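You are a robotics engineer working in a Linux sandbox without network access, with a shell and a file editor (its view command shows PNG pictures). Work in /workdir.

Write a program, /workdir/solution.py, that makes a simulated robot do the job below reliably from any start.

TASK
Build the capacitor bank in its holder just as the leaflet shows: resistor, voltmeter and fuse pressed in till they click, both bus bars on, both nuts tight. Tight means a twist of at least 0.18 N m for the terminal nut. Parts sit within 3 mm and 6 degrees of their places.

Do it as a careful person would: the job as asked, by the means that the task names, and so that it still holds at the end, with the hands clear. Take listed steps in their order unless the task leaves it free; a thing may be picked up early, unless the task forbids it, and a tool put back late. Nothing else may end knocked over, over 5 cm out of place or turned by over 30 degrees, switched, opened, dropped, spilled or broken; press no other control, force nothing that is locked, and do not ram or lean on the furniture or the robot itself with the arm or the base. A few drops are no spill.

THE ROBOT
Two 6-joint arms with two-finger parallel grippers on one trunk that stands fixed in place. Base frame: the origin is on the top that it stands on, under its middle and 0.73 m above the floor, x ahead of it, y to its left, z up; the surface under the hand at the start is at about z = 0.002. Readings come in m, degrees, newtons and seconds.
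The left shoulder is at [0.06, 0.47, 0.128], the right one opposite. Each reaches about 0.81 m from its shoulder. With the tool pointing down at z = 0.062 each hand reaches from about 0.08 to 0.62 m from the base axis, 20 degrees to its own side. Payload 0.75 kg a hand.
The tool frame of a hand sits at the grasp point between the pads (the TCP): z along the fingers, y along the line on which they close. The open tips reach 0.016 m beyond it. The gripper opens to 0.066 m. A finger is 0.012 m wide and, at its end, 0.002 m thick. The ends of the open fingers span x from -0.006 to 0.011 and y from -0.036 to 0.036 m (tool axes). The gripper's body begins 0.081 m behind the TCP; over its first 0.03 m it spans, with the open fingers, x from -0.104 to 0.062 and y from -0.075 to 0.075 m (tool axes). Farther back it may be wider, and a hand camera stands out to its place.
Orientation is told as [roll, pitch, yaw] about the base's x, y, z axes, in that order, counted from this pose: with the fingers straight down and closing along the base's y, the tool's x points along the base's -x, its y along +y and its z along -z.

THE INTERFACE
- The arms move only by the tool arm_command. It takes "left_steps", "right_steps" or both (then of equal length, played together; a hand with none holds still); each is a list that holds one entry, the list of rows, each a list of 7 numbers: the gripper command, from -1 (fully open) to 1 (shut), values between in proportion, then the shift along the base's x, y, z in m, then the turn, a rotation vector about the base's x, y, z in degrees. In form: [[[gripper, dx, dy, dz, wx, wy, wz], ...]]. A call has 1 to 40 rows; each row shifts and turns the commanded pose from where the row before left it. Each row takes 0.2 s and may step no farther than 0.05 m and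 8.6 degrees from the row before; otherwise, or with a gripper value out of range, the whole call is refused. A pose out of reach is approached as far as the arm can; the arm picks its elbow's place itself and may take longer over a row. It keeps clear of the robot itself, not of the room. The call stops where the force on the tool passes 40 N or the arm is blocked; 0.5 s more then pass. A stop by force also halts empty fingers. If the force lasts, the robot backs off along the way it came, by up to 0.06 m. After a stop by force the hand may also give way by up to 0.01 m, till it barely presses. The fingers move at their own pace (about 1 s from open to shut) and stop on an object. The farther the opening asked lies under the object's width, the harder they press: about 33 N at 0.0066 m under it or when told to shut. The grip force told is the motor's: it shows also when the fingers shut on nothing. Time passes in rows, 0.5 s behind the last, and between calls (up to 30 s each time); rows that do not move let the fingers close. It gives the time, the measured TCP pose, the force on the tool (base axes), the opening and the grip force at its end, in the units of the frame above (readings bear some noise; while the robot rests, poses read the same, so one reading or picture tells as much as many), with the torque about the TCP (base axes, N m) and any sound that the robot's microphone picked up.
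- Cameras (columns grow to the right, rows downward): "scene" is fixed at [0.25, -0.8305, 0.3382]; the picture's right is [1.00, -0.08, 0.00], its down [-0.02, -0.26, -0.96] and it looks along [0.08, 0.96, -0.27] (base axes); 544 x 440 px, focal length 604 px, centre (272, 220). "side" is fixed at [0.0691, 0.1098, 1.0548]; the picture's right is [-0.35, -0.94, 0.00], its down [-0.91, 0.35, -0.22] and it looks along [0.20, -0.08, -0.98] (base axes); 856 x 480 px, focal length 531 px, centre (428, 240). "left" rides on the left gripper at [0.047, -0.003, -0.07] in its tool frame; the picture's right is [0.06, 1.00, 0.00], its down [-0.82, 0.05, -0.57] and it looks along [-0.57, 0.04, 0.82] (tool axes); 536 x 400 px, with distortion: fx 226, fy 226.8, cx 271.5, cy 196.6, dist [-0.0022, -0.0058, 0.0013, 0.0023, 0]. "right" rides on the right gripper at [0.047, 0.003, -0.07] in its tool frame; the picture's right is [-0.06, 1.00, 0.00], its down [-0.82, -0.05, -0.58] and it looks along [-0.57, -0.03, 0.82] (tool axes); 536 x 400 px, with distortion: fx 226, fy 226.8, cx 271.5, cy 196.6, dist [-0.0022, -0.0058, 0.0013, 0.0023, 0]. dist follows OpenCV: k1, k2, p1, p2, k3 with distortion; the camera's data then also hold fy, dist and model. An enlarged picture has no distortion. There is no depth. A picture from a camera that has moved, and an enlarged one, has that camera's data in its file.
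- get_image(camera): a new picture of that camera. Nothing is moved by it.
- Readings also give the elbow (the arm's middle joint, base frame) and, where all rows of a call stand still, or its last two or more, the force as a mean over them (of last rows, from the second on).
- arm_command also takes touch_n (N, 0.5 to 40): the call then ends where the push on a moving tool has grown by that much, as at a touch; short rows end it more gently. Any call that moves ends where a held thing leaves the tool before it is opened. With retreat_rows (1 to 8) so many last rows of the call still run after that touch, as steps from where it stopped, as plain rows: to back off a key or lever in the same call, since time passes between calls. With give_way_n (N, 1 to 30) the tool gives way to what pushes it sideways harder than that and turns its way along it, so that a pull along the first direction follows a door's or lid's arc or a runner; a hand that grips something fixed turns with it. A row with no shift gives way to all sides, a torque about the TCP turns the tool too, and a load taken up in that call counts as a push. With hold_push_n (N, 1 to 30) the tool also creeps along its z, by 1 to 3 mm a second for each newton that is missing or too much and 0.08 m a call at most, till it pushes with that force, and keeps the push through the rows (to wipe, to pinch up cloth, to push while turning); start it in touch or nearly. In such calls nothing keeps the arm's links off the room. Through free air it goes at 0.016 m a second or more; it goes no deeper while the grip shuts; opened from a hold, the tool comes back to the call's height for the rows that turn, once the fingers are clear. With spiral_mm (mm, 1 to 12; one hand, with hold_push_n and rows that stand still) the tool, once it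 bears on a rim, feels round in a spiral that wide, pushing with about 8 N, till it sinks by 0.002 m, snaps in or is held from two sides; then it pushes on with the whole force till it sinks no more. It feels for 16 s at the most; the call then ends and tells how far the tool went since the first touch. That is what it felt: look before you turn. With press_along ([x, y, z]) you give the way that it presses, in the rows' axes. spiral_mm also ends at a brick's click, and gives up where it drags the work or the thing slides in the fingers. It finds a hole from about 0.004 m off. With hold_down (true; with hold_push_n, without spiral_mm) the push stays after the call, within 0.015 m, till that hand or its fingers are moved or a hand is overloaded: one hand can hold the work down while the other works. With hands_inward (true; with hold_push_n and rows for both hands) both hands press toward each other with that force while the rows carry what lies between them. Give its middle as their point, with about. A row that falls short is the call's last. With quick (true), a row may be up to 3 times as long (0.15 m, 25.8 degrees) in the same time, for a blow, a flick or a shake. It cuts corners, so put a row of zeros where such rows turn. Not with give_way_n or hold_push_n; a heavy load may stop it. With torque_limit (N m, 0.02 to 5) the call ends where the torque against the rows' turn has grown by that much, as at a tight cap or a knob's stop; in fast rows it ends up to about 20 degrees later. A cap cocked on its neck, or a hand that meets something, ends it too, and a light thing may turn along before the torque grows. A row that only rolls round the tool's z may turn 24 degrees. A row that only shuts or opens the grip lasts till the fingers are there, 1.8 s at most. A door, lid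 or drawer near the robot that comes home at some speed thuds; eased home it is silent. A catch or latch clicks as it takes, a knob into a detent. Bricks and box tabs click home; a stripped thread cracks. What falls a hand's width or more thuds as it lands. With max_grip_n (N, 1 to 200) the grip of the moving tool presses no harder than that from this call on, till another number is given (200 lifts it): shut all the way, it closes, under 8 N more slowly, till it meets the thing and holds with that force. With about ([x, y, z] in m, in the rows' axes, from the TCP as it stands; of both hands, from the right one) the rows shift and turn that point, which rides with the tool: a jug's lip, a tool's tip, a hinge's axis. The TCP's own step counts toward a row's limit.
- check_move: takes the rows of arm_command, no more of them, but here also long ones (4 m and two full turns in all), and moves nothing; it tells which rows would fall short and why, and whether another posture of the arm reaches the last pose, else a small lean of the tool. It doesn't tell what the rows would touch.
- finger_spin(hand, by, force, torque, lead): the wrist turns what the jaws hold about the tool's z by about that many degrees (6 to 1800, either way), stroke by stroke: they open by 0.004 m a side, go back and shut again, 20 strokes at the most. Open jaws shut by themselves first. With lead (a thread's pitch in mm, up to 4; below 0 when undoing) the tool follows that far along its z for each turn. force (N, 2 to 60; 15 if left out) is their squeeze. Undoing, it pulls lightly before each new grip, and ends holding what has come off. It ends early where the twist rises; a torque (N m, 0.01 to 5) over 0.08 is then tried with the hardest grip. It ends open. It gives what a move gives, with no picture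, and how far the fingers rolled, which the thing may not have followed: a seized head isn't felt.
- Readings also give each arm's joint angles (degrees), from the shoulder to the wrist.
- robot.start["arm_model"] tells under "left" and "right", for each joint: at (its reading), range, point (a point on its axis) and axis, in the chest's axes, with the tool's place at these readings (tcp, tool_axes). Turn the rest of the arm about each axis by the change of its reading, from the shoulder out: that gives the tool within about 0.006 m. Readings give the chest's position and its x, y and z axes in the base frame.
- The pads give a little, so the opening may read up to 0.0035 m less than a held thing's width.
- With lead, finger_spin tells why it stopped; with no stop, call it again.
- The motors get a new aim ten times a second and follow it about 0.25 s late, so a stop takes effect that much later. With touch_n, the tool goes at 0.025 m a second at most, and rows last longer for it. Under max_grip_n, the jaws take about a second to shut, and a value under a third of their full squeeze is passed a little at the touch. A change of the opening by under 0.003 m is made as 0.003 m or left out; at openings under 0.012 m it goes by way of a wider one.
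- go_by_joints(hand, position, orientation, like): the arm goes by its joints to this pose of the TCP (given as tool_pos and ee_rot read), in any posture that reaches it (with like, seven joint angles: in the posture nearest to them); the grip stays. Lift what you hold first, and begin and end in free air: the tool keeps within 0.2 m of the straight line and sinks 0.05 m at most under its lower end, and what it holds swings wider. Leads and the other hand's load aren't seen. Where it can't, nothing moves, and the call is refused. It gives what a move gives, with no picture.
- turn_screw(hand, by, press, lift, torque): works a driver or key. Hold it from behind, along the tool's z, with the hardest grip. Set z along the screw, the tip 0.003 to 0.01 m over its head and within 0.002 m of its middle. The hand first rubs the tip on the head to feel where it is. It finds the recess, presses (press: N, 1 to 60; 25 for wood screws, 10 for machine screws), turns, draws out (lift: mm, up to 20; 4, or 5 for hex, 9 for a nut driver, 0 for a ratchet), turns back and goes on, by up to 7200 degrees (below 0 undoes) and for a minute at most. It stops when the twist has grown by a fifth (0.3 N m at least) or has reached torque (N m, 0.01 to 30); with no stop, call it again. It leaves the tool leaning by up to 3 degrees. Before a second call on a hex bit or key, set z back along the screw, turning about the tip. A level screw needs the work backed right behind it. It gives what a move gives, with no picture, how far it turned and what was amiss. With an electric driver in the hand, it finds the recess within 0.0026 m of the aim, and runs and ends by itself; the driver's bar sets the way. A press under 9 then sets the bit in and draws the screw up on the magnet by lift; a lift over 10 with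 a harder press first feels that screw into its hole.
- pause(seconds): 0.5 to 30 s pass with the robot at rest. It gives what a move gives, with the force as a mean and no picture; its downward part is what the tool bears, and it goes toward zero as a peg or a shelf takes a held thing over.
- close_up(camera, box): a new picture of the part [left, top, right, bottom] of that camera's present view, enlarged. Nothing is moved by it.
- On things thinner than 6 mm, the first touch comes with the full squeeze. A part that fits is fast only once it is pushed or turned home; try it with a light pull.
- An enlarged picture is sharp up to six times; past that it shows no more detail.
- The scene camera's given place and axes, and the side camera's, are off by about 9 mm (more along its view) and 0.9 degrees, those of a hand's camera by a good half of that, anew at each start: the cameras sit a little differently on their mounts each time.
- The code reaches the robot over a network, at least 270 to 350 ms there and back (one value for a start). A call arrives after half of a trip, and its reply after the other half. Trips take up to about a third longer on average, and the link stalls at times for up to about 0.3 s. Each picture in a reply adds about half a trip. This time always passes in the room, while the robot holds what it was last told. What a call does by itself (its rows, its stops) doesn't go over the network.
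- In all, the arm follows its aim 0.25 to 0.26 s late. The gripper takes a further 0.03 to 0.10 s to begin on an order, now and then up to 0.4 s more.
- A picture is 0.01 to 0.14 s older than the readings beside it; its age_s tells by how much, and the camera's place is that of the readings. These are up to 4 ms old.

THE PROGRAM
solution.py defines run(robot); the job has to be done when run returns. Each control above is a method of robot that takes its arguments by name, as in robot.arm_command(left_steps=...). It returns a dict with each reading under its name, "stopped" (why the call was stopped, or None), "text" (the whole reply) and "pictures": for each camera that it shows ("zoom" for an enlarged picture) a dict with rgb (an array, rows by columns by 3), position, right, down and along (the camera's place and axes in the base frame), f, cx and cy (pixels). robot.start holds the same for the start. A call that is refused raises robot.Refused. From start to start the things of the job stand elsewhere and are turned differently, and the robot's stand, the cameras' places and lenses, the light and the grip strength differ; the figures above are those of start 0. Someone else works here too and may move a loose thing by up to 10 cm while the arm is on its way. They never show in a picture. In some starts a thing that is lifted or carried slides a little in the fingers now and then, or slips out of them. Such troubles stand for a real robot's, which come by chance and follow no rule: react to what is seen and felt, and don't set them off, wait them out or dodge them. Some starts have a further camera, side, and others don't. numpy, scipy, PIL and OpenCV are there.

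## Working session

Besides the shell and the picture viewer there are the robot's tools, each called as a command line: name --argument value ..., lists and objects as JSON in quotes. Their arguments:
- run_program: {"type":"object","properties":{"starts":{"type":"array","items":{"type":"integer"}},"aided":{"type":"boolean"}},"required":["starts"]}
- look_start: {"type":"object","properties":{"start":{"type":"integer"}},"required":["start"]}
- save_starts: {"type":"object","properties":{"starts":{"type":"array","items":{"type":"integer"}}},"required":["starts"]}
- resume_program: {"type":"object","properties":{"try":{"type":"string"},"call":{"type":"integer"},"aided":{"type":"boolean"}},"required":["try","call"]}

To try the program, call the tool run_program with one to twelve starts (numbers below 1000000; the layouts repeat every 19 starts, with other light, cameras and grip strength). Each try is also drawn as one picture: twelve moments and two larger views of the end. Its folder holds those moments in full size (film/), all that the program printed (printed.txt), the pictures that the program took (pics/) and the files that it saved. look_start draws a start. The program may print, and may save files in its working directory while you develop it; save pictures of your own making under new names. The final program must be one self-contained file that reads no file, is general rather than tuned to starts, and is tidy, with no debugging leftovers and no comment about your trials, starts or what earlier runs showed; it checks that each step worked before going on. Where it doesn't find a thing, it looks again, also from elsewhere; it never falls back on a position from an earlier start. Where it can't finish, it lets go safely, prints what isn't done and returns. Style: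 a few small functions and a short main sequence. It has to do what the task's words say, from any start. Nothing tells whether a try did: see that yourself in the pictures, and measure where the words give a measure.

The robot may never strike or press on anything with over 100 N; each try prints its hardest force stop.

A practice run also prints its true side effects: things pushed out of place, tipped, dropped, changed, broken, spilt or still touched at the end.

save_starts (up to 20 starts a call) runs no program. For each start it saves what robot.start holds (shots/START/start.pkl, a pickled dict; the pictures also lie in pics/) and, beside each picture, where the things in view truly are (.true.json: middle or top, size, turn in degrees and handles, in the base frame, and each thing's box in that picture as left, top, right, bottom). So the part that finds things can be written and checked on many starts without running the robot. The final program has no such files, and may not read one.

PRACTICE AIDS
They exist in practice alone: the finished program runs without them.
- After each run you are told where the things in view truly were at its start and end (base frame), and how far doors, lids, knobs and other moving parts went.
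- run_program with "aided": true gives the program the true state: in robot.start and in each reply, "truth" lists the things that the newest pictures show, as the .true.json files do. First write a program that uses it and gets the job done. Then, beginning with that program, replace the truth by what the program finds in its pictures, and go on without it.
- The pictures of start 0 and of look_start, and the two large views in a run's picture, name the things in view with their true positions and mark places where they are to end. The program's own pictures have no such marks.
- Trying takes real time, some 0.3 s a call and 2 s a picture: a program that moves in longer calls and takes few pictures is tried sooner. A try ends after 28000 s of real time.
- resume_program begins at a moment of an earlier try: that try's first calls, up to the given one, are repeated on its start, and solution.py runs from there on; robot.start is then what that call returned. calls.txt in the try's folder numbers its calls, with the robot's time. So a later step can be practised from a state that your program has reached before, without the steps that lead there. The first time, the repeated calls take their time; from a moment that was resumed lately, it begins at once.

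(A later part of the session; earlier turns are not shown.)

```bash
cd /workdir && cp -r src bak/src_1445 && wc -l src/*.py dev/*.py && cat src/s0_geometry.py src/s1_shapes.py
```

```text
    68 src/s0_geometry.py
   119 src/s1_shapes.py
   154 src/s2_fit.py
    43 src/s3_kinematics.py
   154 src/s4_arm.py
   126 src/s5_calibration.py
   169 src/s6_bench.py
    68 src/s7_planner.py
   181 src/s8_finder.py
   146 src/s9_handling.py
   145 src/sa_assembly.py
     4 dev/build.py
    45 dev/calib.py
    39 dev/coarse.py
    46 dev/core.py
    23 dev/data.py
    35 dev/dims.py
    21 dev/dims2.py
     4 dev/ed.py
    20 dev/f1.py
    16 dev/f2.py
    29 dev/fing.py
     8 dev/fits.py
    17 dev/fr.py
    82 dev/harness.py
    36 dev/hcal.py
     9 dev/hcal2.py
    30 dev/hold.py
    10 dev/kin0.py
    37 dev/kin1.py
     8 dev/kin2.py
    24 dev/kinlib.py
    14 dev/l2.py
    29 dev/lay.py
    22 dev/m1.py
    10 dev/m2.py
     4 dev/p1.py
     9 dev/p10.py
     5 dev/p11.py
    12 dev/p12.py
    21 dev/p13.py
    20 dev/p14.py
    11 dev/p15.py
     4 dev/p16.py
    22 dev/p2.py
    20 dev/p3.py
    38 dev/p4.py
    23 dev/p5.py
    20 dev/p6.py
    10 dev/p7.py
    35 dev/p8.py
     7 dev/p9.py
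    50 dev/parts.py
    32 dev/pl.py
    15 dev/q1.py
    11 dev/q2.py
    17 dev/sheet.py
    14 dev/sv.py
    53 dev/t_a.py
    12 dev/t_b.py
    23 dev/t_c.py
    20 dev/t_ctl.py
    34 dev/t_full.py
    10 dev/t_hand.py
    32 dev/t_n.py
    25 dev/t_n2.py
    20 dev/t_n3.py
    18 dev/t_noise.py
    23 dev/t_survey.py
    10 dev/truthpose.py
    13 dev/v.py
    11 dev/x.py
  2695 total
import collections
import itertools

import cv2
import numpy as np
from scipy.optimize import least_squares
from scipy.spatial import ConvexHull
from scipy.spatial.transform import Rotation

MM = 0.001
DEG = np.pi / 180


# ---------------------------------------------------------------- poses (4 x 4 matrices, or stacks of them)

def pose(shift=(0, 0, 0), turn=(0, 0, 0)):
    """The pose with this shift (m) and this rotation vector (rad)."""
    T = np.eye(4)
    T[:3, :3] = cv2.Rodrigues(np.array(turn, float))[0]
    T[:3, 3] = shift
    return T


def spin(axis, degrees):
    """The turn about the axis "x", "y" or "z"."""
    angle = np.asarray(degrees) * DEG
    i, j = {"x": (1, 2), "y": (2, 0), "z": (0, 1)}[axis]
    T = np.tile(np.eye(4), angle.shape + (1, 1))
    T[..., i, i] = T[..., j, j] = np.cos(angle)
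    T[..., j, i], T[..., i, j] = np.sin(angle), -np.sin(angle)
    return T


def flat(x, y, z, yaw):
    return pose((x, y, z)) @ spin("z", yaw)


def raised(T, height):
    return pose((0, 0, height)) @ T


def inv(T):
    out = np.array(T)
    out[..., :3, :3] = T[..., :3, :3].swapaxes(-1, -2)
    out[..., :3, 3:] = -out[..., :3, :3] @ T[..., :3, 3:]
    return out


def carry(T, points):
    points = np.asarray(points)
    return points @ T[..., :3, :3].swapaxes(-1, -2) + (T[..., :3, 3] if points.ndim == 1 else T[..., None, :3, 3])


def twist(T):
    """Shift and rotation vector of a pose, as six numbers."""
    return np.concatenate([T[..., :3, 3], Rotation.from_matrix(T[..., :3, :3]).as_rotvec()], -1)


def heading(direction):
    return np.arctan2(direction[..., 1], direction[..., 0]) / DEG


def wrapped(degrees):
    return (degrees + 180) % 360 - 180


def norm(v):
    return np.linalg.norm(v, axis=-1)


# ---------------------------------------------------------------- shapes: painted convex solids

PAINTS = {
    "plate": (200, 200, 198), "rim": (235, 235, 233), "wall": (140, 140, 138), "black": (50, 50, 54),
    "red": (200, 55, 52), "brass": (205, 165, 60), "blue": (35, 60, 165), "green": (60, 160, 90),
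    "yellow": (205, 180, 45), "orange": (205, 100, 45), "copper": (200, 125, 65), "white": (220, 220, 222),
    "lid": (65, 65, 68), "key": (165, 170, 180), "glass": (85, 80, 75), "hole": (50, 35, 20),
    "finger": (45, 43, 42), "any": (175, 185, 180),
}
SHEENS = {"brass": (255, 255, 250), "copper": (120, 50, 25), "blue": (130, 160, 210)}


def box(x, y, z, bevel=0):
    """Corners of a box with these ranges and bevelled edges."""
    corners = np.array(list(itertools.product(x, y, z)), float)
    inward = np.sign(corners.mean(0) - corners) * bevel
    return np.vstack([corners + inward * (1 - keep) for keep in np.eye(3)])


def lathe(profile, at=(0, 0), angles=np.arange(0, 360, 10)):
    """Corners of an upright round solid with this profile of (radius, height)."""
    return np.array([(at[0] + r * np.cos(a), at[1] + r * np.sin(a), z) for r, z in profile for a in angles * DEG])


def disc(radius, z, at=(0, 0)):
    return lathe([(radius, z - 0.05), (radius, z)], at)


class Shape:
    """Solids, given as (paint, corners in mm), with points along their edges. "any" only hides things."""

    def __init__(self, solids, spacing=1.5):
        self.solids, edges = [], []
        for paint, corners in solids:
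            corners = np.unique(corners.round(6), axis=0) * MM
            hull = ConvexHull(corners)
            normals = hull.equations[:, :3]
            self.solids.append((paint, corners[hull.vertices], np.unique(hull.equations.round(7), axis=0)))
            for i, k in itertools.product(range(len(normals)), range(3)):
                j = hull.neighbors[i, k]
                if paint != "any" and i < j and normals[i] @ normals[j] < 0.9999:
                    a, b = corners[np.delete(hull.simplices[i], k)]
                    count = int(norm(b - a) / (spacing * MM) + 0.7)
                    for t in (np.arange(count) + 0.5) / max(count, 1):
                        edges.append(np.r_[a + t * (b - a), (b - a) / norm(b - a), normals[i], normals[j],
                                           len(self.solids) - 1])
        self.edges = np.array(edges).reshape(-1, 13)
        self.corners = np.vstack([corners for _, corners, _ in self.solids])
        self.blocks = [((c.max(0) + c.min(0)) / 2, np.ptp(c, axis=0) / 2, len(c) > 30) for _, c, _ in self.solids
                       if np.ptp(c[:, 2]) > 1.5 * MM]


def socket(x, length, width):
    """The four walls of a socket in the holder's front row."""
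    ranges = [((x - length, x + length), sorted((FRONT_ROW + s * width, FRONT_ROW + s * (width - 3.2))))
              for s in (-1, 1)]
    ranges += [(sorted((x + s * length, x + s * (length - 3.2))), (FRONT_ROW - width, FRONT_ROW + width))
               for s in (-1, 1)]
    return [("black", box(xs, ys, (0, 6.7))) for xs, ys in ranges]


def holder_shape():
    solids = [("plate", box((-155, 155), (-82, 38.1), (-5, 0), 1))] + socket(-85, 28.6, 11.1) + socket(0, 27.6, 16.6)
    solids += [("black", lathe([(12.8, 0), (12.8, 11.8)], (85, FRONT_ROW))), ("any", disc(11, 11.9, (85, FRONT_ROW)))]
    for x in RINGS:
        solids += [("wall", lathe([(24.7, 0), (24.7, 14)], (x, 0))), ("rim", disc(24.7, 14.05, (x, 0))),
                   ("wall", disc(21.6, 14.1, (x, 0))), ("any", box((x - 6, x + 6), (-25, -20), (0, 14.2)))]
    for paint, at in POSTS.items():
        solids += [(paint, lathe([(10.5, 0), (8.8, 63.3)], at)),
                   ("brass", lathe([(3.2, 63.3), (3.2, 73.5), (2.2, 75)], at))]
    return Shape(solids, 2)


def can_shape():
    solids = [("blue", lathe([(18.65, 0), (20, 1.5), (20, 60)])), ("lid", disc(18, 60.15)),
              ("key", box((-3.7, 3.7), (-26, -19), (0, 14.6))), ("any", box((-7.5, 7.5), (-20.3, -18), (14.6, 58)))]
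    for paint, at in (("white", (0, -10)), ("red", (0, 10))):
        solids += [(paint, lathe([(7.05, 60), (7.05, 61.25)], at)), ("any", lathe([(5, 60), (5, 63), (2.6, 70.5)], at))]
    return Shape(solids)


def bar_shape(paint):
    solids = [(paint, box((-119, 119), (-7.5, 7.5), (0, 3))), (paint, box((-41, -13), (-6, 6), (3, 27), 1))]
    for x in range(-108, 109, 54):
        solids += [("copper", disc(6.5, 3.1, (x, 0))), ("any", disc(4, 3.2, (x, 0)))]
    return Shape(solids)


def finger_shape(opening, halo=0):
    """Both fingers in the tool's frame; with a halo (mm) they only hide what is behind them."""
    solids = []
    for side in (-1, 1):
        tip = box((-1.6 - halo, 8.2 + halo), (-halo / 2, 1.9 + halo), (16.7 + halo,) * 2)
        root = box((-19.3 - halo, 18.6 + halo), (4.8 - halo, 23.7 + halo), (-34.3, -34.3))
        for paint, corners in (("any" if halo else "finger", np.vstack([tip, root])),
                               ("any", np.vstack([root, box((-32, 32), (0, 32), (-62, -45))]))):
            solids.append((paint, (corners + (0, opening / 2, 0)) * (1, side, 1)))
    return Shape(solids)


FRONT_ROW, RINGS, POSTS = -58, (-81, -27, 27, 81), {"black": (-135, -10), "red": (135, 10)}
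PLATE_TOP = 0.01
LETTERING = ((-18.5, -11.5), (-9, -3), (1.2, 12.2), (14.6, 18.3))
HOLDER = holder_shape()
SHAPES = {
    "resistor": Shape([("green", box((-25, 25), (-7.6, 7.6), (0, 22), 1.15))]
                      + [("any", box(word, (-2.2, 2.2), (22, 22.05))) for word in LETTERING], 1),
    "voltmeter": Shape([("yellow", box((-24, 24), (-13.05, 13.05), (0, 24.15), 1.2)),
                        ("glass", box((-18.5, 18.5), (-2.7, 9.65), (24, 24.6)))], 1),
    "fuse": Shape([("orange", lathe([(9, 12.5), (9, 30.5), (7.5, 32)])),
                   ("brass", lathe([(7.5, 0), (8.7, 1.2), (8.7, 12.5)]))], 1),
    "can": can_shape(),
    "black bar": bar_shape("black"),
    "red bar": bar_shape("red"),
    "nut": Shape([("brass", lathe([(12.9, 5), (13.85, 6.2), (13.85, 16.6), (12.9, 18)])), ("hole", disc(3.2, 18.05)),
                  ("brass", lathe([(8.1, 0), (8.7, 0.6), (8.7, 5)])), ("hole", disc(3.2, 0))], 1),
}
```

```bash
cd /workdir && cat src/s2_fit.py src/s3_kinematics.py
```

```text
# ---------------------------------------------------------------- fitting shapes to pictures

def features(rgb):
    """Two hue components and a weak brightness: shading and colour casts change them little."""
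    r, g, b = np.moveaxis(np.asarray(rgb, np.float32), -1, 0)
    total = r + g + b + 24
    return np.stack([(r - g) / total, ((r + g) / 2 - b) / total, 0.2 * np.log(total)], -1)


class View:
    """An undistorted picture and the pose of its camera."""

    def __init__(self, picture, camera):
        self.rgb, self.camera = picture["rgb"], camera
        self.f, self.centre = picture["f"], np.array([picture["cx"], picture["cy"]])
        self.size = np.array(self.rgb.shape[1::-1])
        self.features = features(cv2.GaussianBlur(self.rgb.astype(np.float32), (0, 0), 0.8))

    def project(self, points):
        local = carry(inv(self.camera), points)
        return self.f * local[..., :2] / np.maximum(local[..., 2:], 1e-3) + self.centre - PIXEL

    def rays(self, pixels):
        pixels = np.atleast_2d(pixels)
        return np.c_[(pixels + PIXEL - self.centre) / self.f, np.ones(len(pixels))] @ self.camera[:3, :3].T

    def on_level(self, pixels, z):
        rays = self.rays(pixels)
        return self.camera[:3, 3] + rays * (z - self.camera[2, 3]) / np.minimum(rays[:, 2:], -1e-3)

    def inside(self, pixels, margin=2):
        return np.all((pixels >= margin) & (pixels < self.size - margin - 1), axis=-1)

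    def sample(self, pixels):
        grid = np.asarray(pixels, np.float32).reshape(len(pixels), -1, 2)
        return cv2.remap(self.features, grid, None, cv2.INTER_LINEAR, borderMode=cv2.BORDER_REPLICATE)

    def cast(self, pixels, scene):
        """Paint, depth and index in the scene of what each pixel should show ("" and -1: the ground)."""
        paints = np.full(len(pixels), "", "U8")
        depths, owners = np.full(len(pixels), np.inf), np.full(len(pixels), -1)
        rays = self.rays(pixels)
        for owner, (shape, T) in enumerate(scene):
            eye, local = carry(inv(T), self.camera[:3, 3]), rays @ T[:3, :3]
            to_camera = inv(self.camera) @ T
            for paint, corners, planes in shape.solids:
                seen = carry(to_camera, corners)
                near = np.arange(len(pixels))
                if seen[:, 2].min() > 1e-3:
                    outline = self.f * seen[:, :2] / seen[:, 2:] + self.centre
                    near = np.flatnonzero(np.all((pixels > outline.min(0) - 2) & (pixels < outline.max(0) + 2), 1))
                if len(near):
                    slope = local[near] @ planes[:, :3].T
                    t = -(planes[:, :3] @ eye + planes[:, 3]) / np.where(slope == 0, 1e-12, slope)
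                    enter, leave = np.where(slope < 0, t, 0).max(1), np.where(slope < 0, np.inf, t).min(1)
                    hit = (enter < leave) & (enter < depths[near])
                    paints[near[hit]], depths[near[hit]], owners[near[hit]] = paint, enter[hit], owner
        return paints, depths, owners


PIXEL = 0.5
PAINT_FEATURES = {paint: features(rgb) for paint, rgb in PAINTS.items()}
PAINT_LOOKS = {paint: features([rgb, SHEENS.get(paint, rgb)]) for paint, rgb in PAINTS.items()}


def edge_normals(view, T, points, tangents):
    pixels = view.project(carry(T, points))
    along = view.project(carry(T, points + 1e-4 * tangents)) - pixels
    return pixels, along[:, ::-1] * (1, -1) / np.maximum(norm(along), 1e-9)[:, None]


def outline(view, shape, T, others, most=700):
    """The shape's edge points that part two paints in this view: points, tangents, inner and outer paint."""
    sight = shape.edges[:, :3] - carry(inv(T), view.camera[:3, 3])
    edges = shape.edges[(sight * shape.edges[:, 6:9]).sum(1) * (sight * shape.edges[:, 9:12]).sum(1) < 0]
    edges = edges[view.inside(view.project(carry(T, edges[:, :3])), 4)]
    edges = edges[::len(edges) // (2 * most) + 1]
    points, tangents = edges[:, :3], edges[:, 3:6]
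    pixels, normals = edge_normals(view, T, points, tangents)
    outward = view.project(carry(T, points + 1e-4 * (edges[:, 6:9] + edges[:, 9:12]))) - pixels
    sign = np.sign((outward * normals).sum(1))[:, None]
    probes = np.vstack([pixels + step * sign * normals for step in (-2.5, -0.4, 0.4, 2.5)])
    paints, depths, _ = (a.reshape(4, -1) for a in view.cast(probes, [(shape, T)] + others))
    own = np.array([shape.solids[int(i)][0] for i in edges[:, 12]], "U8")
    depth = carry(inv(view.camera) @ T, points)[:, 2]
    keep = ((paints[0] == own) & (paints[1] == own) & (paints[2] != own) & (paints[2] == paints[3])
            & (paints[2] != "any") & (depths[1] > depth - 0.006) & (depths[2] > depth - 0.001))
    return points[keep], (tangents * sign)[keep], own[keep], paints[2][keep]


def find_edges(view, T, edges, reach):
    """Where the expected step of colour lies across each edge point: offset (px), strength, pixels, normals."""
    points, tangents, inner, outer = edges
    pixels, normals = edge_normals(view, T, points, tangents)
    steps = np.arange(-int(reach) - 2, int(reach) + 3)
    profile = view.sample(pixels[:, None] + steps[:, None] * normals[:, None])
    change = profile[:, :-2] - profile[:, 2:]
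    behind = np.array([PAINT_FEATURES.get(paint, seen) for paint, seen in zip(outer, profile[:, -1])])
    looks = np.array([PAINT_LOOKS[paint] for paint in inner])
    wanted = looks - behind[:, None]
    wanted[np.isin(inner, ("black", "finger")) & (outer == ""), :, 2] = -0.15
    scores = np.einsum("nsk,nlk->lns", change, wanted / np.maximum(norm(wanted), 0.05)[..., None] ** 2)
    score = np.maximum(scores[0], scores[1] * np.exp(-(norm(profile[:, :-2] - looks[:, 1:]) / 0.15) ** 2))
    peaks = (score[:, 1:-1] >= score[:, :-2]) & (score[:, 1:-1] >= score[:, 2:])
    ranked = np.where(peaks, np.minimum(score[:, 1:-1], 0.5), 0) * np.exp(-0.7 * (steps[2:-2] / reach) ** 2)
    best, rows = ranked.argmax(1) + 1, np.arange(len(points))
    a, b, c = (score[rows, best + k] for k in (-1, 0, 1))
    offset = steps[best + 1] + np.clip(0.5 * (a - c) / np.minimum(a - 2 * b + c, -1e-6), -0.5, 0.5)
    return offset, np.clip((b - 0.06) / 0.12, 0, 1) * (ranked.max(1) > 0), pixels, normals


def fit(views, shape, T, spread, reach, others=(), prior=None):
    """Move a shape onto its edges in the views, searching up to reach (m) away.

    spread: how far (3 x m, 3 x rad, in its own axes) it may lie from the prior pose.
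    Returns the pose, the share of its outline that was found, and the information matrix.
    """
    prior, stiffness = T if prior is None else prior, np.diag(1 / np.square(spread))
    scales = [view.f / max(carry(inv(view.camera), T[:3, 3])[2], 0.08) for view in views]
    for stage, shrink in enumerate((1, 0.7, 0.45, 0.25, 0.12, 0, 0)):
        if stage in (0, 2, 5):
            outlines = [outline(view, shape, T, list(others)) for view in views]
        found = []
        for view, edges, scale in zip(views, outlines, scales):
            if len(edges[0]):
                span = np.clip(reach * scale * shrink, 3, 60)
                offset, strength, pixels, normals = find_edges(view, T, edges, span)
                found.append((view, edges[0], pixels + offset[:, None] * normals, normals, strength, span))
        if not found:
            return T, 0.0, np.zeros((6, 6))
        for _ in range(3):
            error = twist(inv(prior) @ T)
            information, pull, share = np.zeros((6, 6)), -stiffness @ error, []
            for view, points, targets, normals, strength, span in found:
                miss = ((targets - view.project(carry(T, points))) * normals).sum(1)
                weight = strength / (1 + (miss / (0.3 * span)) ** 2) ** 2 / (span * 0.7) ** 2
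                slopes = edge_slopes(view, T, points, normals)
                information += slopes.T @ (weight[:, None] * slopes)
                pull += slopes.T @ (weight * miss)
                share.append(strength * (np.abs(miss) < 1.5))
            step = np.linalg.solve(information + stiffness, pull)
            T = T @ pose(step[:3], step[3:])
    return T, float(np.concatenate(share).mean()), information


def edge_slopes(view, T, points, normals):
    """How each edge point moves across its edge (px) with a small motion of the shape in its own axes."""
    to_camera = inv(view.camera) @ T
    local = carry(to_camera, points)
    across = np.c_[normals, -(normals * local[:, :2]).sum(1) / local[:, 2]] * (view.f / local[:, 2:])
    across = across @ to_camera[:3, :3]
    return np.c_[across, np.cross(points, across)]


# ---------------------------------------------------------------- the arms' joints (degrees)

LINKS = [("z", (0, 0, 0)), ("y", (0, 0, 0)), ("y", (0.06, 0, 0.3)), ("z", (0, 0, 0.3)), ("y", (0, 0, 0)),
         ("z", (0, 0, 0.1997))]
LINK_POSES = [pose(shift) for _, shift in LINKS]
WAIST_RANGES = {"left": (-75, 100), "right": (-100, 75)}
OTHER_RANGES = [(-95, 66), (31, 146), (-110, 110), (8, 122), (-165, 165)]


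def link_frames(shoulder, joints):
    frames = [pose(shoulder)]
    for k, (axis, _) in enumerate(LINKS):
        frames.append(frames[-1] @ LINK_POSES[k] @ spin(axis, joints[..., k]))
    return frames[1:]


def tool_at(shoulder, joints):
    return link_frames(shoulder, joints)[-1]


def joints_for(shoulder, tool):
    """The joint angles, elbow up, that put the tool there; out of reach the elbow comes out straight."""
    wrist = tool[..., :3, 3] - LINKS[5][1][2] * tool[..., :3, 2] - shoulder
    (offset, _, rise), fore = LINKS[2][1], LINKS[3][1][2]
    upper, crook = np.hypot(offset, rise), np.arctan2(offset, rise)
    bend = np.arccos(np.clip((norm(wrist) ** 2 - upper ** 2 - fore ** 2) / (2 * upper * fore), -1, 1))
    lean = np.arctan2(norm(wrist[..., :2]), wrist[..., 2]) - np.arctan2(np.sin(bend), upper / fore + np.cos(bend))
    waist, lift, elbow = heading(wrist), (lean - crook) / DEG, (bend + crook) / DEG
    R = spin("y", -lift - elbow) @ spin("z", -waist) @ tool
    return np.stack([waist, lift, elbow, heading(R[..., 2]), np.arccos(np.clip(R[..., 2, 2], -1, 1)) / DEG,
                     heading(R[..., 2, :] * (-1, 1, 1, 1))], -1)


def lag_range(joints):
    """How far the aim of each joint lies from its reading: the sag, less and plus the friction."""
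    lift, fore = joints[1] * DEG, (joints[1] + joints[2]) * DEG
    hand = tool_at(np.zeros(3), np.r_[0, joints[1:]])[0, 2]
    sag = -np.array([0, 0.83 * np.sin(lift + 0.2) + 0.66 * np.sin(fore) + 0.26 * hand,
                     0.45 * np.sin(fore) + 0.18 * hand, 0, 0, 0])
    friction = np.array([0.1, 0.1 + 0.45 * abs(sag[1]), 0.27, 0.12, 0.16, 0.1])
    return sag - friction, sag + friction
```

```bash
cd /workdir && cat src/s4_arm.py src/s5_calibration.py
```

```text
# ---------------------------------------------------------------- an arm with its gripper and camera

DOWN = np.diag([-1.0, 1, -1, 1])
FULL_OPENING = 0.066


def camera_pose(picture):
    axes = Rotation.from_matrix(np.array([picture["right"], picture["down"], picture["along"]]).T)
    return pose(picture["position"], axes.as_rotvec())


class Arm:
    """Poses and joint angles are the true ones, as far as the calibration (offsets, mount) knows them."""

    def __init__(self, robot, name):
        self.robot, self.name = robot, name
        self.shoulder = carry(pose(robot.start["chest position"]), robot.start["arm_model"][name]["point"][1])
        self.lens = robot.start["pictures"][name]
        self.offsets, self.grip, self.clicks = np.zeros(6), -1.0, 0
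        self.take(robot.start)
        self.mount = inv(self.tool) @ camera_pose(self.lens)

    def take(self, reply, aim=None):
        """Note the readings of a reply. Without a known aim, the joints are taken to rest at their sag."""
        turn = Rotation.from_euler("xyz", reply[self.name + "_ee_rot"], degrees=True).as_rotvec()
        self.read = joints_for(self.shoulder, pose(reply[self.name + "_tool_pos"], turn) @ DOWN)
        self.opening, self.reply = reply[self.name + "_grip_width"], reply
        self.aim = self.read + np.mean(lag_range(self.read), 0) if aim is None else aim
        self.clicks += "snap" in reply["text"]

    @property
    def limits(self):
        return np.array([WAIST_RANGES[self.name]] + OTHER_RANGES).T + self.offsets

    def margins(self, joints):
        return np.minimum(joints - self.limits[0], self.limits[1] - joints)

    @property
    def joints(self):
        return self.read + self.offsets

    @property
    def tool(self):
        return tool_at(self.shoulder, self.joints)

    def command(self, aims, rest, **options):
        """Lead the joints' aim through these angles, then stand still for some rows."""
        poses = tool_at(self.shoulder, np.vstack([self.aim] + list(aims) + [aims[-1]] * rest))
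        rows = np.c_[np.full(len(poses) - 1, self.grip), np.diff(poses[:, :3, 3], axis=0),
                     twist(poses[1:] @ inv(poses[:-1]))[:, 3:] / DEG]
        for first in range(0, len(rows), 40):
            reply = self.robot.arm_command(**{self.name + "_steps": [rows[first:first + 40].tolist()]}, **options)
            if reply["stopped"] or "out of reach" in reply["text"]:
                return self.take(reply)
        self.take(reply, aims[-1])

    def follow(self, path, rest=2, pace=0.04, **options):
        """Move through these joint angles in free air, leading each joint by its sag and friction."""
        here, lag, aims = self.joints, self.aim - self.read, []
        for goal in np.clip(path, *self.limits):
            steps = np.linspace(here, goal, 9)
            poses = tool_at(self.shoulder, steps)
            moves = twist(inv(poses[:-1]) @ poses[1:])
            rows = int(8 * max(norm(moves[:, :3]).max() / pace, norm(moves[:, 3:]).max() / (7 * DEG))) + 1
            for joints in np.linspace(here, goal, rows + 1)[1:]:
                lag = np.clip(lag + (goal - here) / rows, *lag_range(joints))
                aims.append(joints - self.offsets + lag)
            here = goal
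        self.command(aims, rest, **options)
        self.aim = self.read + np.clip(self.aim - self.read, *lag_range(self.read))
        return not self.reply["stopped"]

    def correction(self, joints, target, points):
        """The change of elbow and wrist that brings these points of the tool to where the target pose has them.

        Waist and shoulder stay, since they start with a jerk.
        """
        def miss(angles):
            tool = tool_at(self.shoulder, angles)
            gaps = (carry(tool, points) - carry(target, points)) * (1, 1, 0.5) / np.sqrt(len(points))
            return np.r_[gaps.ravel() / MM, 0.3 * twist(inv(target) @ tool)[3:] / DEG]

        error = miss(joints)
        slopes = np.array([(miss(joints + 0.1 * step) - error) / 0.1 for step in np.eye(6)[2:]]).T
        return np.r_[0, 0, np.linalg.lstsq(slopes, -error, rcond=None)[0]]

    def poised(self, target, points, height):
        """The joint angles this high over the target from which elbow and wrist alone can reach it."""
        joints = self.reachable(target)
        for _ in range(2):
            joints = joints + self.correction(joints, raised(target, height), points)
        return joints

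    def relax(self, joints=slice(None)):
        """Take the load off these joints, so that they rest in the middle of their friction."""
        aim = self.aim.copy()
        aim[joints] = (self.read + np.mean(lag_range(self.read), 0))[joints]
        self.command([aim], 0)

    def trim(self, target, points):
        """A short step toward the target; returns by how much the points stayed higher than meant."""
        step = 0.85 * self.correction(self.joints, target, points)
        meant = carry(tool_at(self.shoulder, self.joints + step), points)[:, 2].mean()
        self.command(np.linspace(self.aim, self.aim + step, int(abs(step).max() / 0.8) + 2)[1:], 1)
        return carry(self.tool, points)[:, 2].mean() - meant

    def miss(self, target, points):
        """How far these points of the tool lie beside (at most) and over (at most) their places."""
        gaps = carry(self.tool, points) - carry(target, points)
        return norm(gaps[:, :2]).max(), gaps[:, 2].mean()

    def roll(self, angle, pace, rest=1, **options):
        """Turn the last joint alone, by this many degrees a row."""
        step = np.eye(6)[5] * (angle - self.joints[5])
        self.command(np.linspace(self.aim, self.aim + step, int(abs(step[5]) / pace) + 2)[1:], rest, **options)

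    def open_to(self, opening):
        """Choose the opening for the next moves."""
        self.grip = float(np.clip(1 - 2 * opening / FULL_OPENING, -1, 1))
        return opening

    def set_opening(self, opening):
        self.open_to(opening)
        self.command([self.aim], 1)

    def view(self, points=None):
        """A picture, enlarged around these points of the room if any are given."""
        size = np.array(self.lens["rgb"].shape[1::-1])
        middle, scale = size / 2, 1.0
        if points is not None:
            local = carry(inv(self.tool @ self.mount), points)
            pixels = self.lens["f"] * local[:, :2] / np.maximum(local[:, 2:], 0.02) + (self.lens["cx"], self.lens["cy"])
            low, high = np.clip([pixels.min(0), pixels.max(0)], 0, size)
            scale = np.clip(((high - low + 16) / size).max(), 0.2, 1)
            middle = np.clip((low + high) / 2, scale * size / 2, size - scale * size / 2)
        corners = np.r_[middle - scale * size / 2, middle + scale * size / 2].round().astype(int)
        reply = self.robot.close_up(camera=self.name, box=corners.tolist())
        return View(reply["pictures"]["zoom"], self.tool @ self.mount)

    def fingers(self):
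        return finger_shape(self.opening / MM, 1.5), self.tool

    def reachable(self, tool):
        """Joint angles for this pose, leaning the tool about its grasp point as far as the reach demands."""
        outward = tool[:3, 3] - self.shoulder
        axis = np.cross(tool[:3, 2], outward)
        for lean in np.arange(0, 60, 0.5):
            turn = pose(turn=axis / norm(axis) * lean * DEG)
            joints = joints_for(self.shoulder, pose(tool[:3, 3]) @ turn @ pose(-tool[:3, 3]) @ tool)
            if joints[2] >= self.limits[0, 2] and joints[4] <= self.limits[1, 4]:
                break
        return joints.clip(*self.limits)


# ---------------------------------------------------------------- finding the holder and calibrating the arms on it

class Trouble(Exception):
    """A step that could not be done."""


def aimed(arm, point, distance, outward=0, sideways=0, roll=0):
    """The joint angles from which the hand's camera sees the point, with the tool leaning and rolled so."""
    bearing = flat(*point, heading(point - arm.shoulder))
    return arm.reachable(bearing @ spin("y", -outward) @ spin("x", sideways) @ spin("z", roll) @ DOWN
                         @ pose((-0.02, 0, -distance)))


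PARKING = np.array([0.26, 0, 0.17])


def is_parked(arm):
    return norm(arm.tool[:3, 3] - arm.shoulder - PARKING) < 0.05


def park(arm):
    """Take the hand up and out of the other one's way."""
    if not is_parked(arm):
        arm.follow([arm.reachable(raised(arm.tool, max(0.2 - arm.tool[2, 3], 0))),
                    arm.reachable(pose(arm.shoulder + PARKING) @ DOWN)], 0)


def from_above(view, height, step):
    """The view laid out on a level: its features, which cells it sees, and the cells' places."""
    xs, ys = np.arange(-0.06, 0.66, step), np.arange(-0.62, 0.62, step)
    places = np.stack(np.broadcast_arrays(xs[:, None], ys[None], height), -1)
    pixels = view.project(places)
    return view.sample(pixels), view.inside(pixels).astype(np.float32), places


def find_holder(view, others):
    """The holder's pose and found share, from where the pattern of its plate and sockets matches best."""
    def contrast(light, seen):
        fine, coarse = (cv2.GaussianBlur(light * seen, (0, 0), s) / (cv2.GaussianBlur(seen, (0, 0), s) + 1e-3)
                        for s in (1.5, 7))
        return np.tanh((fine - coarse) / 0.06) * seen

    colours, seen, places = from_above(view, PLATE_TOP, 2 * MM)
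    picture, guesses = contrast(colours[..., 2], seen), []
    cells = np.stack(np.meshgrid(*[np.arange(-180, 181, 2)] * 2, 0, indexing="ij"), -1)[:, :, 0]
    for yaw in range(-130, -49, 4):
        x, y, _ = np.moveaxis(carry(spin("z", -yaw), cells), -1, 0)
        pattern = np.where((abs(x) < 155) & (y > -82) & (y < 38), 0.12, 0).astype(np.float32)
        pattern[np.hypot(x - 85, y - FRONT_ROW) < 13] = -0.12
        for middle, length, width in ((-85, 29, 11.5), (0, 28, 17)):
            pattern[abs(np.maximum(abs(x - middle) - length, abs(y - FRONT_ROW) - width) + 2.5) < 2.5] = -0.12
        pattern = contrast(pattern, np.ones_like(pattern))
        match = cv2.filter2D(picture, -1, pattern / np.sum(pattern ** 2), borderType=cv2.BORDER_CONSTANT)
        guesses.append((match.max(), *places.reshape(-1, 3)[match.argmax()], yaw))
    return max((fit_holder(view, flat(*guess[1:]), others) for guess in sorted(guesses)[-4:]), key=lambda f: f[1])


def fit_holder(view, guess, others):
    spread = [0.03] * 3 + [0.1] * 3
    return fit([view], HOLDER, fit([view], HOLDER, guess, spread, 0.015, others)[0], spread, 0.005, others)


def sighting(view, T, information):
    """A fitted pose as the camera saw it, and the matrix that scales its errors to their spread."""
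    spread = np.linalg.inv(information + 0.01 * np.eye(6)) + np.diag(np.repeat([0.2 * MM, 0.12 * DEG], 3) ** 2)
    return inv(view.camera) @ T, np.linalg.cholesky(np.linalg.inv(spread)).T


def adjust(arms, told, holder, sightings):
    """Set the arms' joint offsets and camera mounts to what explains the sightings; returns the holder's pose."""
    spread = np.r_[np.tile([1.2, 0.8, 0.8, 2.5, 1.2, 3] + [4 * MM] * 3 + [0.4 * DEG] * 3, 2), 0.05, 0.05, 10]

    def apply(x):
        for arm, mount, own in zip(arms, told, (x * spread)[:24].reshape(2, 12)):
            arm.offsets, arm.mount = own[:6], pose(own[6:9], own[9:]) @ mount
        dx, dy, turn = (x * spread)[24:]
        return flat(holder[0, 3] + dx, holder[1, 3] + dy, PLATE_TOP, heading(holder[:, 0]) + turn)

    def errors(x):
        place, misses = apply(x), []
        for arm, read, seen, scale in sightings:
            chain = np.eye(4) if read is None else inv(place) @ tool_at(arm.shoulder, read + arm.offsets)
            misses.append(scale @ twist(chain @ arm.mount @ seen))
        return np.concatenate(misses + [x])

    return apply(least_squares(errors, np.zeros(27), loss="soft_l1", f_scale=2, max_nfev=30).x)


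def calibrate(arms):
    """Show the holder to each hand's camera from many sides; returns the holder's pose."""
    told, sightings, holder = [arm.mount for arm in arms], [], None
    looks = [(30, 0.24, 10, 0, 60), (30, 0.18, 10, 0, 140), (80, 0.17, 0, 0, 90), (70, 0.17, 15, 25, 30),
             (-30, 0.18, 35, 0, -20), (60, 0.16, 10, -25, -80), (50, 0.15, 5, 0, -140), (110, 0.15, 0, 0, -60),
             (60, 0.26, 40, 0, 0)]
    for arm in arms:
        views, side = [], np.sign(arm.shoulder[1])
        for y, x in itertools.product((0.03, 0.15), (0.35, 0.25, 0.45)):
            if holder is None:
                arm.follow([aimed(arm, np.array([x, side * y, 0]), 0.28, 10, 0, side * 55)])
                found, share, _ = find_holder(arm.view(), [arm.fingers()])
                holder = found if share > 0.5 else None
        if holder is None:
            raise Trouble("the holder was not found")
        for along, distance, outward, sideways, roll in looks:
            point = carry(holder, (-side * along * MM, -0.025, 0))
            arm.follow([aimed(arm, point, distance, outward, side * sideways, side * roll)])
            views.append(view := arm.view())
            found, share, information = fit_holder(view, holder, [arm.fingers()])
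            if share < 0.6:
                found, share, information = find_holder(view, [arm.fingers()])
            if share >= 0.6:
                sightings.append((arm, arm.read, *sighting(view, found, information)))
                holder = adjust(arms, told, holder, sightings)
        if sum(seen[0] is arm for seen in sightings) < 5:
            raise Trouble("the holder could not be seen well enough")
        for view in views:
            view.camera = arm.mount
        found, share, information = fit(views, finger_shape(arm.opening / MM), np.eye(4),
                                        [2 * MM] * 3 + [0.2 * DEG] * 3, 0.005)
        if share > 0.6:
            sightings.append((arm, None, *sighting(views[0], found, information)))
            holder = adjust(arms, told, holder, sightings)
        park(arm)
    return holder
```

```bash
cd /workdir && cat src/s6_bench.py src/s7_planner.py
```

```text
# ---------------------------------------------------------------- the parts, their places and what stands in the way

PAD_TIP = np.array([3.3, 0, 16.7]) * MM
ROUND = range(0, 360, 15)
UPRIGHT, ON_SIDE, ABOUT_FACE = np.eye(4), spin("x", 90), spin("z", 180)


class Kind:
    """A kind of part. Lengths are given in mm.

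    pinches: (point, frame whose y is the closing line, width); passes: how far the fingertips may pass the point;
    places: (x, y, z, yaw) in the holder; entry: how deep it goes into or onto its place.
    """

    def __init__(self, name, pinches, passes, places, entry, flips, rests=(UPRIGHT,), any_yaw=False, pad=PAD_TIP):
        self.name, self.shape, self.entry, self.any_yaw = name, SHAPES[name], entry * MM, any_yaw
        self.places = [flat(x * MM, y * MM, z * MM, yaw) for x, y, z, yaw in places]
        self.rests = [raised(rest, -carry(rest, self.shape.corners)[:, 2].min()) for rest in rests]
        options = [(pose(np.array(point) * MM) @ frame @ spin("y", pitch) @ DOWN @ pose((0, 0, depth * MM) - pad),
                    width * MM, 1 - depth / max(passes))
                   for (point, frame, width), pitch, depth in itertools.product(pinches, range(-180, 180, 10), passes)]
        options = [option for option in options if any(from_the_top(rest @ option[0]) for rest in rests)]
        self.grasps, self.widths, self.shallow = map(np.array, zip(*options))
        low, high = self.shape.corners.min(0), self.shape.corners.max(0)
        self.middle, self.size = (low + high) / 2, high - low
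        self.bounds, self.foot = lattice(low, high, 0.03), lattice(low, high * (1, 1, 0) + low * (0, 0, 1), 0.3)
        self.lookalikes = pose(self.middle * (1, 0, 1)) @ np.array([UPRIGHT, *flips]) @ pose(-self.middle * (1, 0, 1))
        self.paint, self.is_long = self.shape.solids[0][0], self.size[0] > 0.1
        self.level = 0.004 if self.is_long else carry(self.rests[-1], self.middle)[2] + 0.003


def lattice(low, high, spacing):
    axes = [np.linspace(a, b, int(np.ceil((b - a) / spacing)) + 1) for a, b in zip(low, high)]
    return np.array(list(itertools.product(*axes)))


def from_the_top(tools):
    """Whether a hand comes from above and closes along the level."""
    return (tools[..., 2, 2] < -0.48) & (np.abs(tools[..., 2, 1]) < 0.2)


def around(point, widths, frame=UPRIGHT):
    return [(point, frame @ spin("z", yaw), width) for yaw, width in widths.items()]


BAR_PINCHES = around((-27, 0, 16), {0: 12, 90: 28, 180: 12, 270: 28})
KINDS = {kind.name: kind for kind in [
    Kind("resistor", around((0, 0, 14.5), {0: 15, 90: 50, 180: 15, 270: 50})
         + around((0, 0, 11), {0: 22, 180: 22}, ON_SIDE), (0.5, 3, 5), [(-85, FRONT_ROW, 0, 0)], 6.7,
         [spin(axis, 180) for axis in "xyz"], (UPRIGHT, ON_SIDE)),
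    Kind("voltmeter", around((0, 0, 15), {0: 26, 90: 48, 180: 26, 270: 48}), (3, 5.5), [(0, FRONT_ROW, 0, 0)], 6.7,
         [ABOUT_FACE]),
    Kind("fuse", around((0, 0, 21), dict.fromkeys(ROUND, 18)), (2.5, 6), [(85, FRONT_ROW, 0, 0)], 11.8,
         [spin("x", 180)], (UPRIGHT, ON_SIDE), any_yaw=True),
    Kind("can", around((0, 0, 42), dict.fromkeys(ROUND, 40)), (8,), [(x, 0, 0, 0) for x in RINGS], 14,
         spin("z", range(10, 360, 10))),
    Kind("black bar", BAR_PINCHES, (7,), [(-27, -10, 63.3, 0)], 11.7, [ABOUT_FACE]),
    Kind("red bar", BAR_PINCHES, (7,), [(27, 10, 63.3, 180)], 11.7, [ABOUT_FACE]),
    Kind("nut", around((0, 0, 11.5), dict.fromkeys(ROUND, 27.5)), (6,), [(*at, 66.3, 0) for at in POSTS.values()],
         8.7, [], any_yaw=True, pad=PAD_TIP * (0, 1, 1)),
]}


def levelled(T):
    """The pose turned the least about its origin so that one of its axes is upright."""
    axis = np.abs(T[2, :3]).argmax()
    up = T[:3, axis] * np.sign(T[2, axis])
    return pose(T[:3, 3]) @ pose(turn=np.cross(up, (0, 0, 1))) @ pose(-T[:3, 3]) @ T


class Part:
    """pose: where it last stood; held: its pose in the tool's frame, while in a hand; place: the one it fills."""

    def __init__(self, kind, T):
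        self.kind, self.pose, self.held, self.place = kind, T, None, None

    @property
    def middle(self):
        return carry(self.pose, self.kind.middle)

    @property
    def bottom(self):
        return carry(self.pose, self.kind.shape.corners)[:, 2].min()


def hand_points(opening):
    """Points on the fingers, then on the gripper's rail, camera, bracket and wrist, in the tool's frame."""
    finger = [(x, y, 16.7 - back) for back in (0, 8, 17, 27, 39, 51)
              for x in (-3 - 0.45 * back, 3.3, 9.6 + 0.32 * back) for y in (0, 2.5 + 0.42 * back)]
    finger = np.array(finger) * MM + (0, opening / 2, 0)
    return np.vstack([finger, finger * (1, -1, 1), HAND_BODY])


HAND_BODY = np.vstack([lattice((-24, -75, -68), (24, 75, -68), 30), lattice((42, -10, -64), (55, 10, -64), 20),
                       lattice((63, -10, -76), (63, 10, -76), 20), lattice((-96, -24, -86), (-56, 24, -86), 25),
                       lattice((-106, -24, -106), (-106, 24, -106), 25),
                       lattice((-40, -40, -220), (40, 40, -140), 80)]) * MM


def distances(points, block):
    """How far the points lie outside a block: (pose, half size, whether it is round about its z)."""
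    T, half, is_round = block
    over = np.abs(carry(inv(T), points)) - half
    if is_round:
        over = np.stack([norm(over[..., :2] + half[:2]) - half[0], over[..., 2]], -1)
    return norm(np.maximum(over, 0)) + np.minimum(over.max(-1), 0)


def slab(foot, low, high):
    """The room of a leaflet whose foot runs along y at this x and which leans back."""
    middle = pose((foot, (low + high) / 2, 0)) @ spin("y", 28) @ pose((0.1, 0, 0.1))
    return middle, np.array([0.1, (high - low) / 2, 0.21]), False


class Bench:
    """What is known of the table: the holder, the parts, and the room that belongs to other things."""

    def __init__(self, arms, holder):
        self.arms, self.holder, self.parts = arms, holder, []
        self.lost, self.failed_looks = None, []

    def missing(self):
        return [kind for kind in KINDS.values() if sum(part.kind is kind for part in self.parts) < len(kind.places)]

    def loose(self, kind):
        return [part for part in self.parts if part.kind is kind and part.place is None]

    def forget(self, part):
        self.parts.remove(part)
        self.lost = part.middle

    def scene(self, without=None):
        return [(HOLDER, self.holder)] + [(p.kind.shape, p.pose) for p in self.parts if p is not without]

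    def obstacles(self, without=None):
        y, low, high = self.holder[1, 3], -0.8, 0.8
        for depth, beside, _ in (point for part in self.parts for point in carry(part.pose, part.kind.bounds)):
            if depth > LEAFLET_FOOT + 0.015 and abs(beside - y) > 0.15:
                low, high = (low, min(high, beside - 0.04)) if beside > y else (max(low, beside + 0.04), high)
        fixed = [slab(LEAFLET_FOOT, low, high), slab(0.39, y + 0.42, 1), slab(LEAFLET_FOOT, -1, y - 0.38),
                 (pose((0.3, y + 0.75, 0)), np.array([0.3, 0.25, 0.1]), False),
                 (pose((0.4, y - 0.63, 0)), np.array([0.2, 0.25, 0.04]), False),
                 (np.eye(4), np.array([0.055, 0.055, 1]), True)]
        fixed += [(pose((0.06, side * 0.47, 0)), np.array([0.095, 0.095, 0.17]), True) for side in (-1, 1)]
        return fixed + [(T @ pose(middle), half, is_round) for shape, T in self.scene(without)
                        for middle, half, is_round in shape.blocks]

    def free_places(self, kind):
        taken = [part.place for part in self.parts if part.kind is kind]
        return [k for k in range(len(kind.places)) if k not in taken]


LEAFLET_FOOT = 0.515


def clearance(points, obstacles, floor=-1.0, most=0.04):
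    """The least distance of each set of points (last but one axis) from the obstacles that rise above the floor."""
    least = np.full(points.shape[:-1], most)
    cloud = points.reshape(-1, 3)
    low, high = cloud.min(0), cloud.max(0)
    for block in obstacles:
        T, half, _ = block
        extent = np.abs(T[:3, :3]) @ half
        if T[2, 3] + extent[2] > floor + MM and np.all(np.abs(T[:3, 3] - (low + high) / 2) < extent + (high - low) / 2 + most):
            near = np.all(np.abs(points - T[:3, 3]) < extent + most, axis=-1)
            least[near] = np.minimum(least[near], distances(points[near], block))
    return least.min(-1)


# ---------------------------------------------------------------- choosing arms, grasps and stops on the way

def approach_opening(width):
    return np.minimum(width + 0.016, FULL_OPENING)


def grasp_costs(arms, kind, T, floor, obstacles, fitting):
    """For each arm and grasp, how awkward it is to hold a part at this pose; fitting: it is being put in its place."""
    tools = T @ kind.grasps
    lean = np.arccos(np.clip(-tools[:, 2, 2], -1, 1)) / DEG
    costs = np.full((len(arms), len(tools)), np.inf)
    usable = from_the_top(tools) & (lean < (3 if fitting and kind.name == "nut" else 90))
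    for width in np.unique(kind.widths[usable]):
        chosen = np.flatnonzero(usable & (kind.widths == width))
        points = carry(tools[chosen], hand_points(width + 0.008 if fitting else approach_opening(width)))
        heights = points[..., 2] - floor
        cost = 5 * np.exp(-clearance(points, obstacles, floor) / (4 * MM)) + 0.5 * kind.shallow[chosen]
        cost += (lean[chosen] / (25 if fitting else 45)) ** 2 + 0.3 * (width > 0.045)
        cost += (2 + 2 * fitting) * (kind.is_long and width > 0.02)
        cost += np.exp((1.5 * MM - heights.min(1).clip(-0.01)) / (0.5 * MM))
        cost += np.exp((0.012 - heights[:, -len(HAND_BODY):].min(1)) / 0.005)
        for own, arm in zip(costs, arms):
            joints = joints_for(arm.shoulder, raised(tools[chosen], 0.025))
            margins = arm.margins(joints) / (2.5, 5, 7, 8, 4, 8)
            margins[:, 4] = np.minimum(margins[:, 4], (joints[:, 4] - 20) / 10)
            own[chosen] = 3 * (fitting and kind.name == "nut") * (joints[:, 5] > -30)
            own[chosen] += np.where(margins.min(1) > 0.4, cost + 2 * np.exp(-margins.clip(0)).sum(1), np.inf)
    return costs


def stops(bench, kind, obstacles):
    """Roomy poses on the table between the arms at which a part can be set down to be taken anew."""
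    mat_edge = bench.holder[0, 3] - 0.166
    for x, y in itertools.product((0.15, 0.245), (-0.1, 0, 0.1)):
        spots = lattice((x - 0.03, y - 0.04, 0), (x + 0.03, y + 0.04, 0), 0.011)
        dislike = 0.2 * norm(spots - (x, y, 0)) + 0.02 * (np.abs(spots[:, 0] - mat_edge) < 0.02)
        for turned in resting(kind, np.zeros(3), np.arange(0, 360, 30), kind.rests[:2]):
            room = clearance(spots[:, None] + carry(turned, kind.bounds), obstacles, 0.002, 0.03)
            best = np.argmax(room - dislike)
            if room[best] > 0.01:
                yield pose(spots[best]) @ turned


STOP_COST = 1.5
Move = collections.namedtuple("Move", "cost part arm grasp width goal place")


def plan(bench, part):
    """The first move of the easiest way to bring the part to a free place; place is None for a stop on the table."""
    arms, kind, obstacles = bench.arms, part.kind, bench.obstacles(part)
    goals = [(bench.holder @ kind.places[k] @ spin("z", yaw), k) for k in bench.free_places(kind)
             for yaw in (ROUND if kind.any_yaw else [0])]
    taking = grasp_costs(arms, kind, part.pose, part.bottom, obstacles, False)
    totals = np.array([grasp_costs(arms, kind, T, T[2, 3] + 0.0067 * (kind.name != "nut"), obstacles, True)
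                       for T, _ in goals])
    if (taking + totals).min() > STOP_COST + 1:
        places = list(stops(bench, kind, obstacles))
        costs = np.array([grasp_costs(arms, kind, T, 0, obstacles, False) for T in places]).reshape(-1, *taking.shape)
        direct = onward = totals.min(0)
        for _ in range(3):
            via = costs + (costs + onward).min((1, 2), keepdims=True) + STOP_COST
            onward = np.minimum(direct, via.min(0, initial=np.inf))
        goals, totals = goals + [(T, None) for T in places], np.concatenate([totals, via])
    totals = totals + taking
    goal, arm, grasp = np.unravel_index(totals.argmin(), totals.shape)
    return Move(totals.min(), part, arms[arm], kind.grasps[grasp], kind.widths[grasp], *goals[goal])
```

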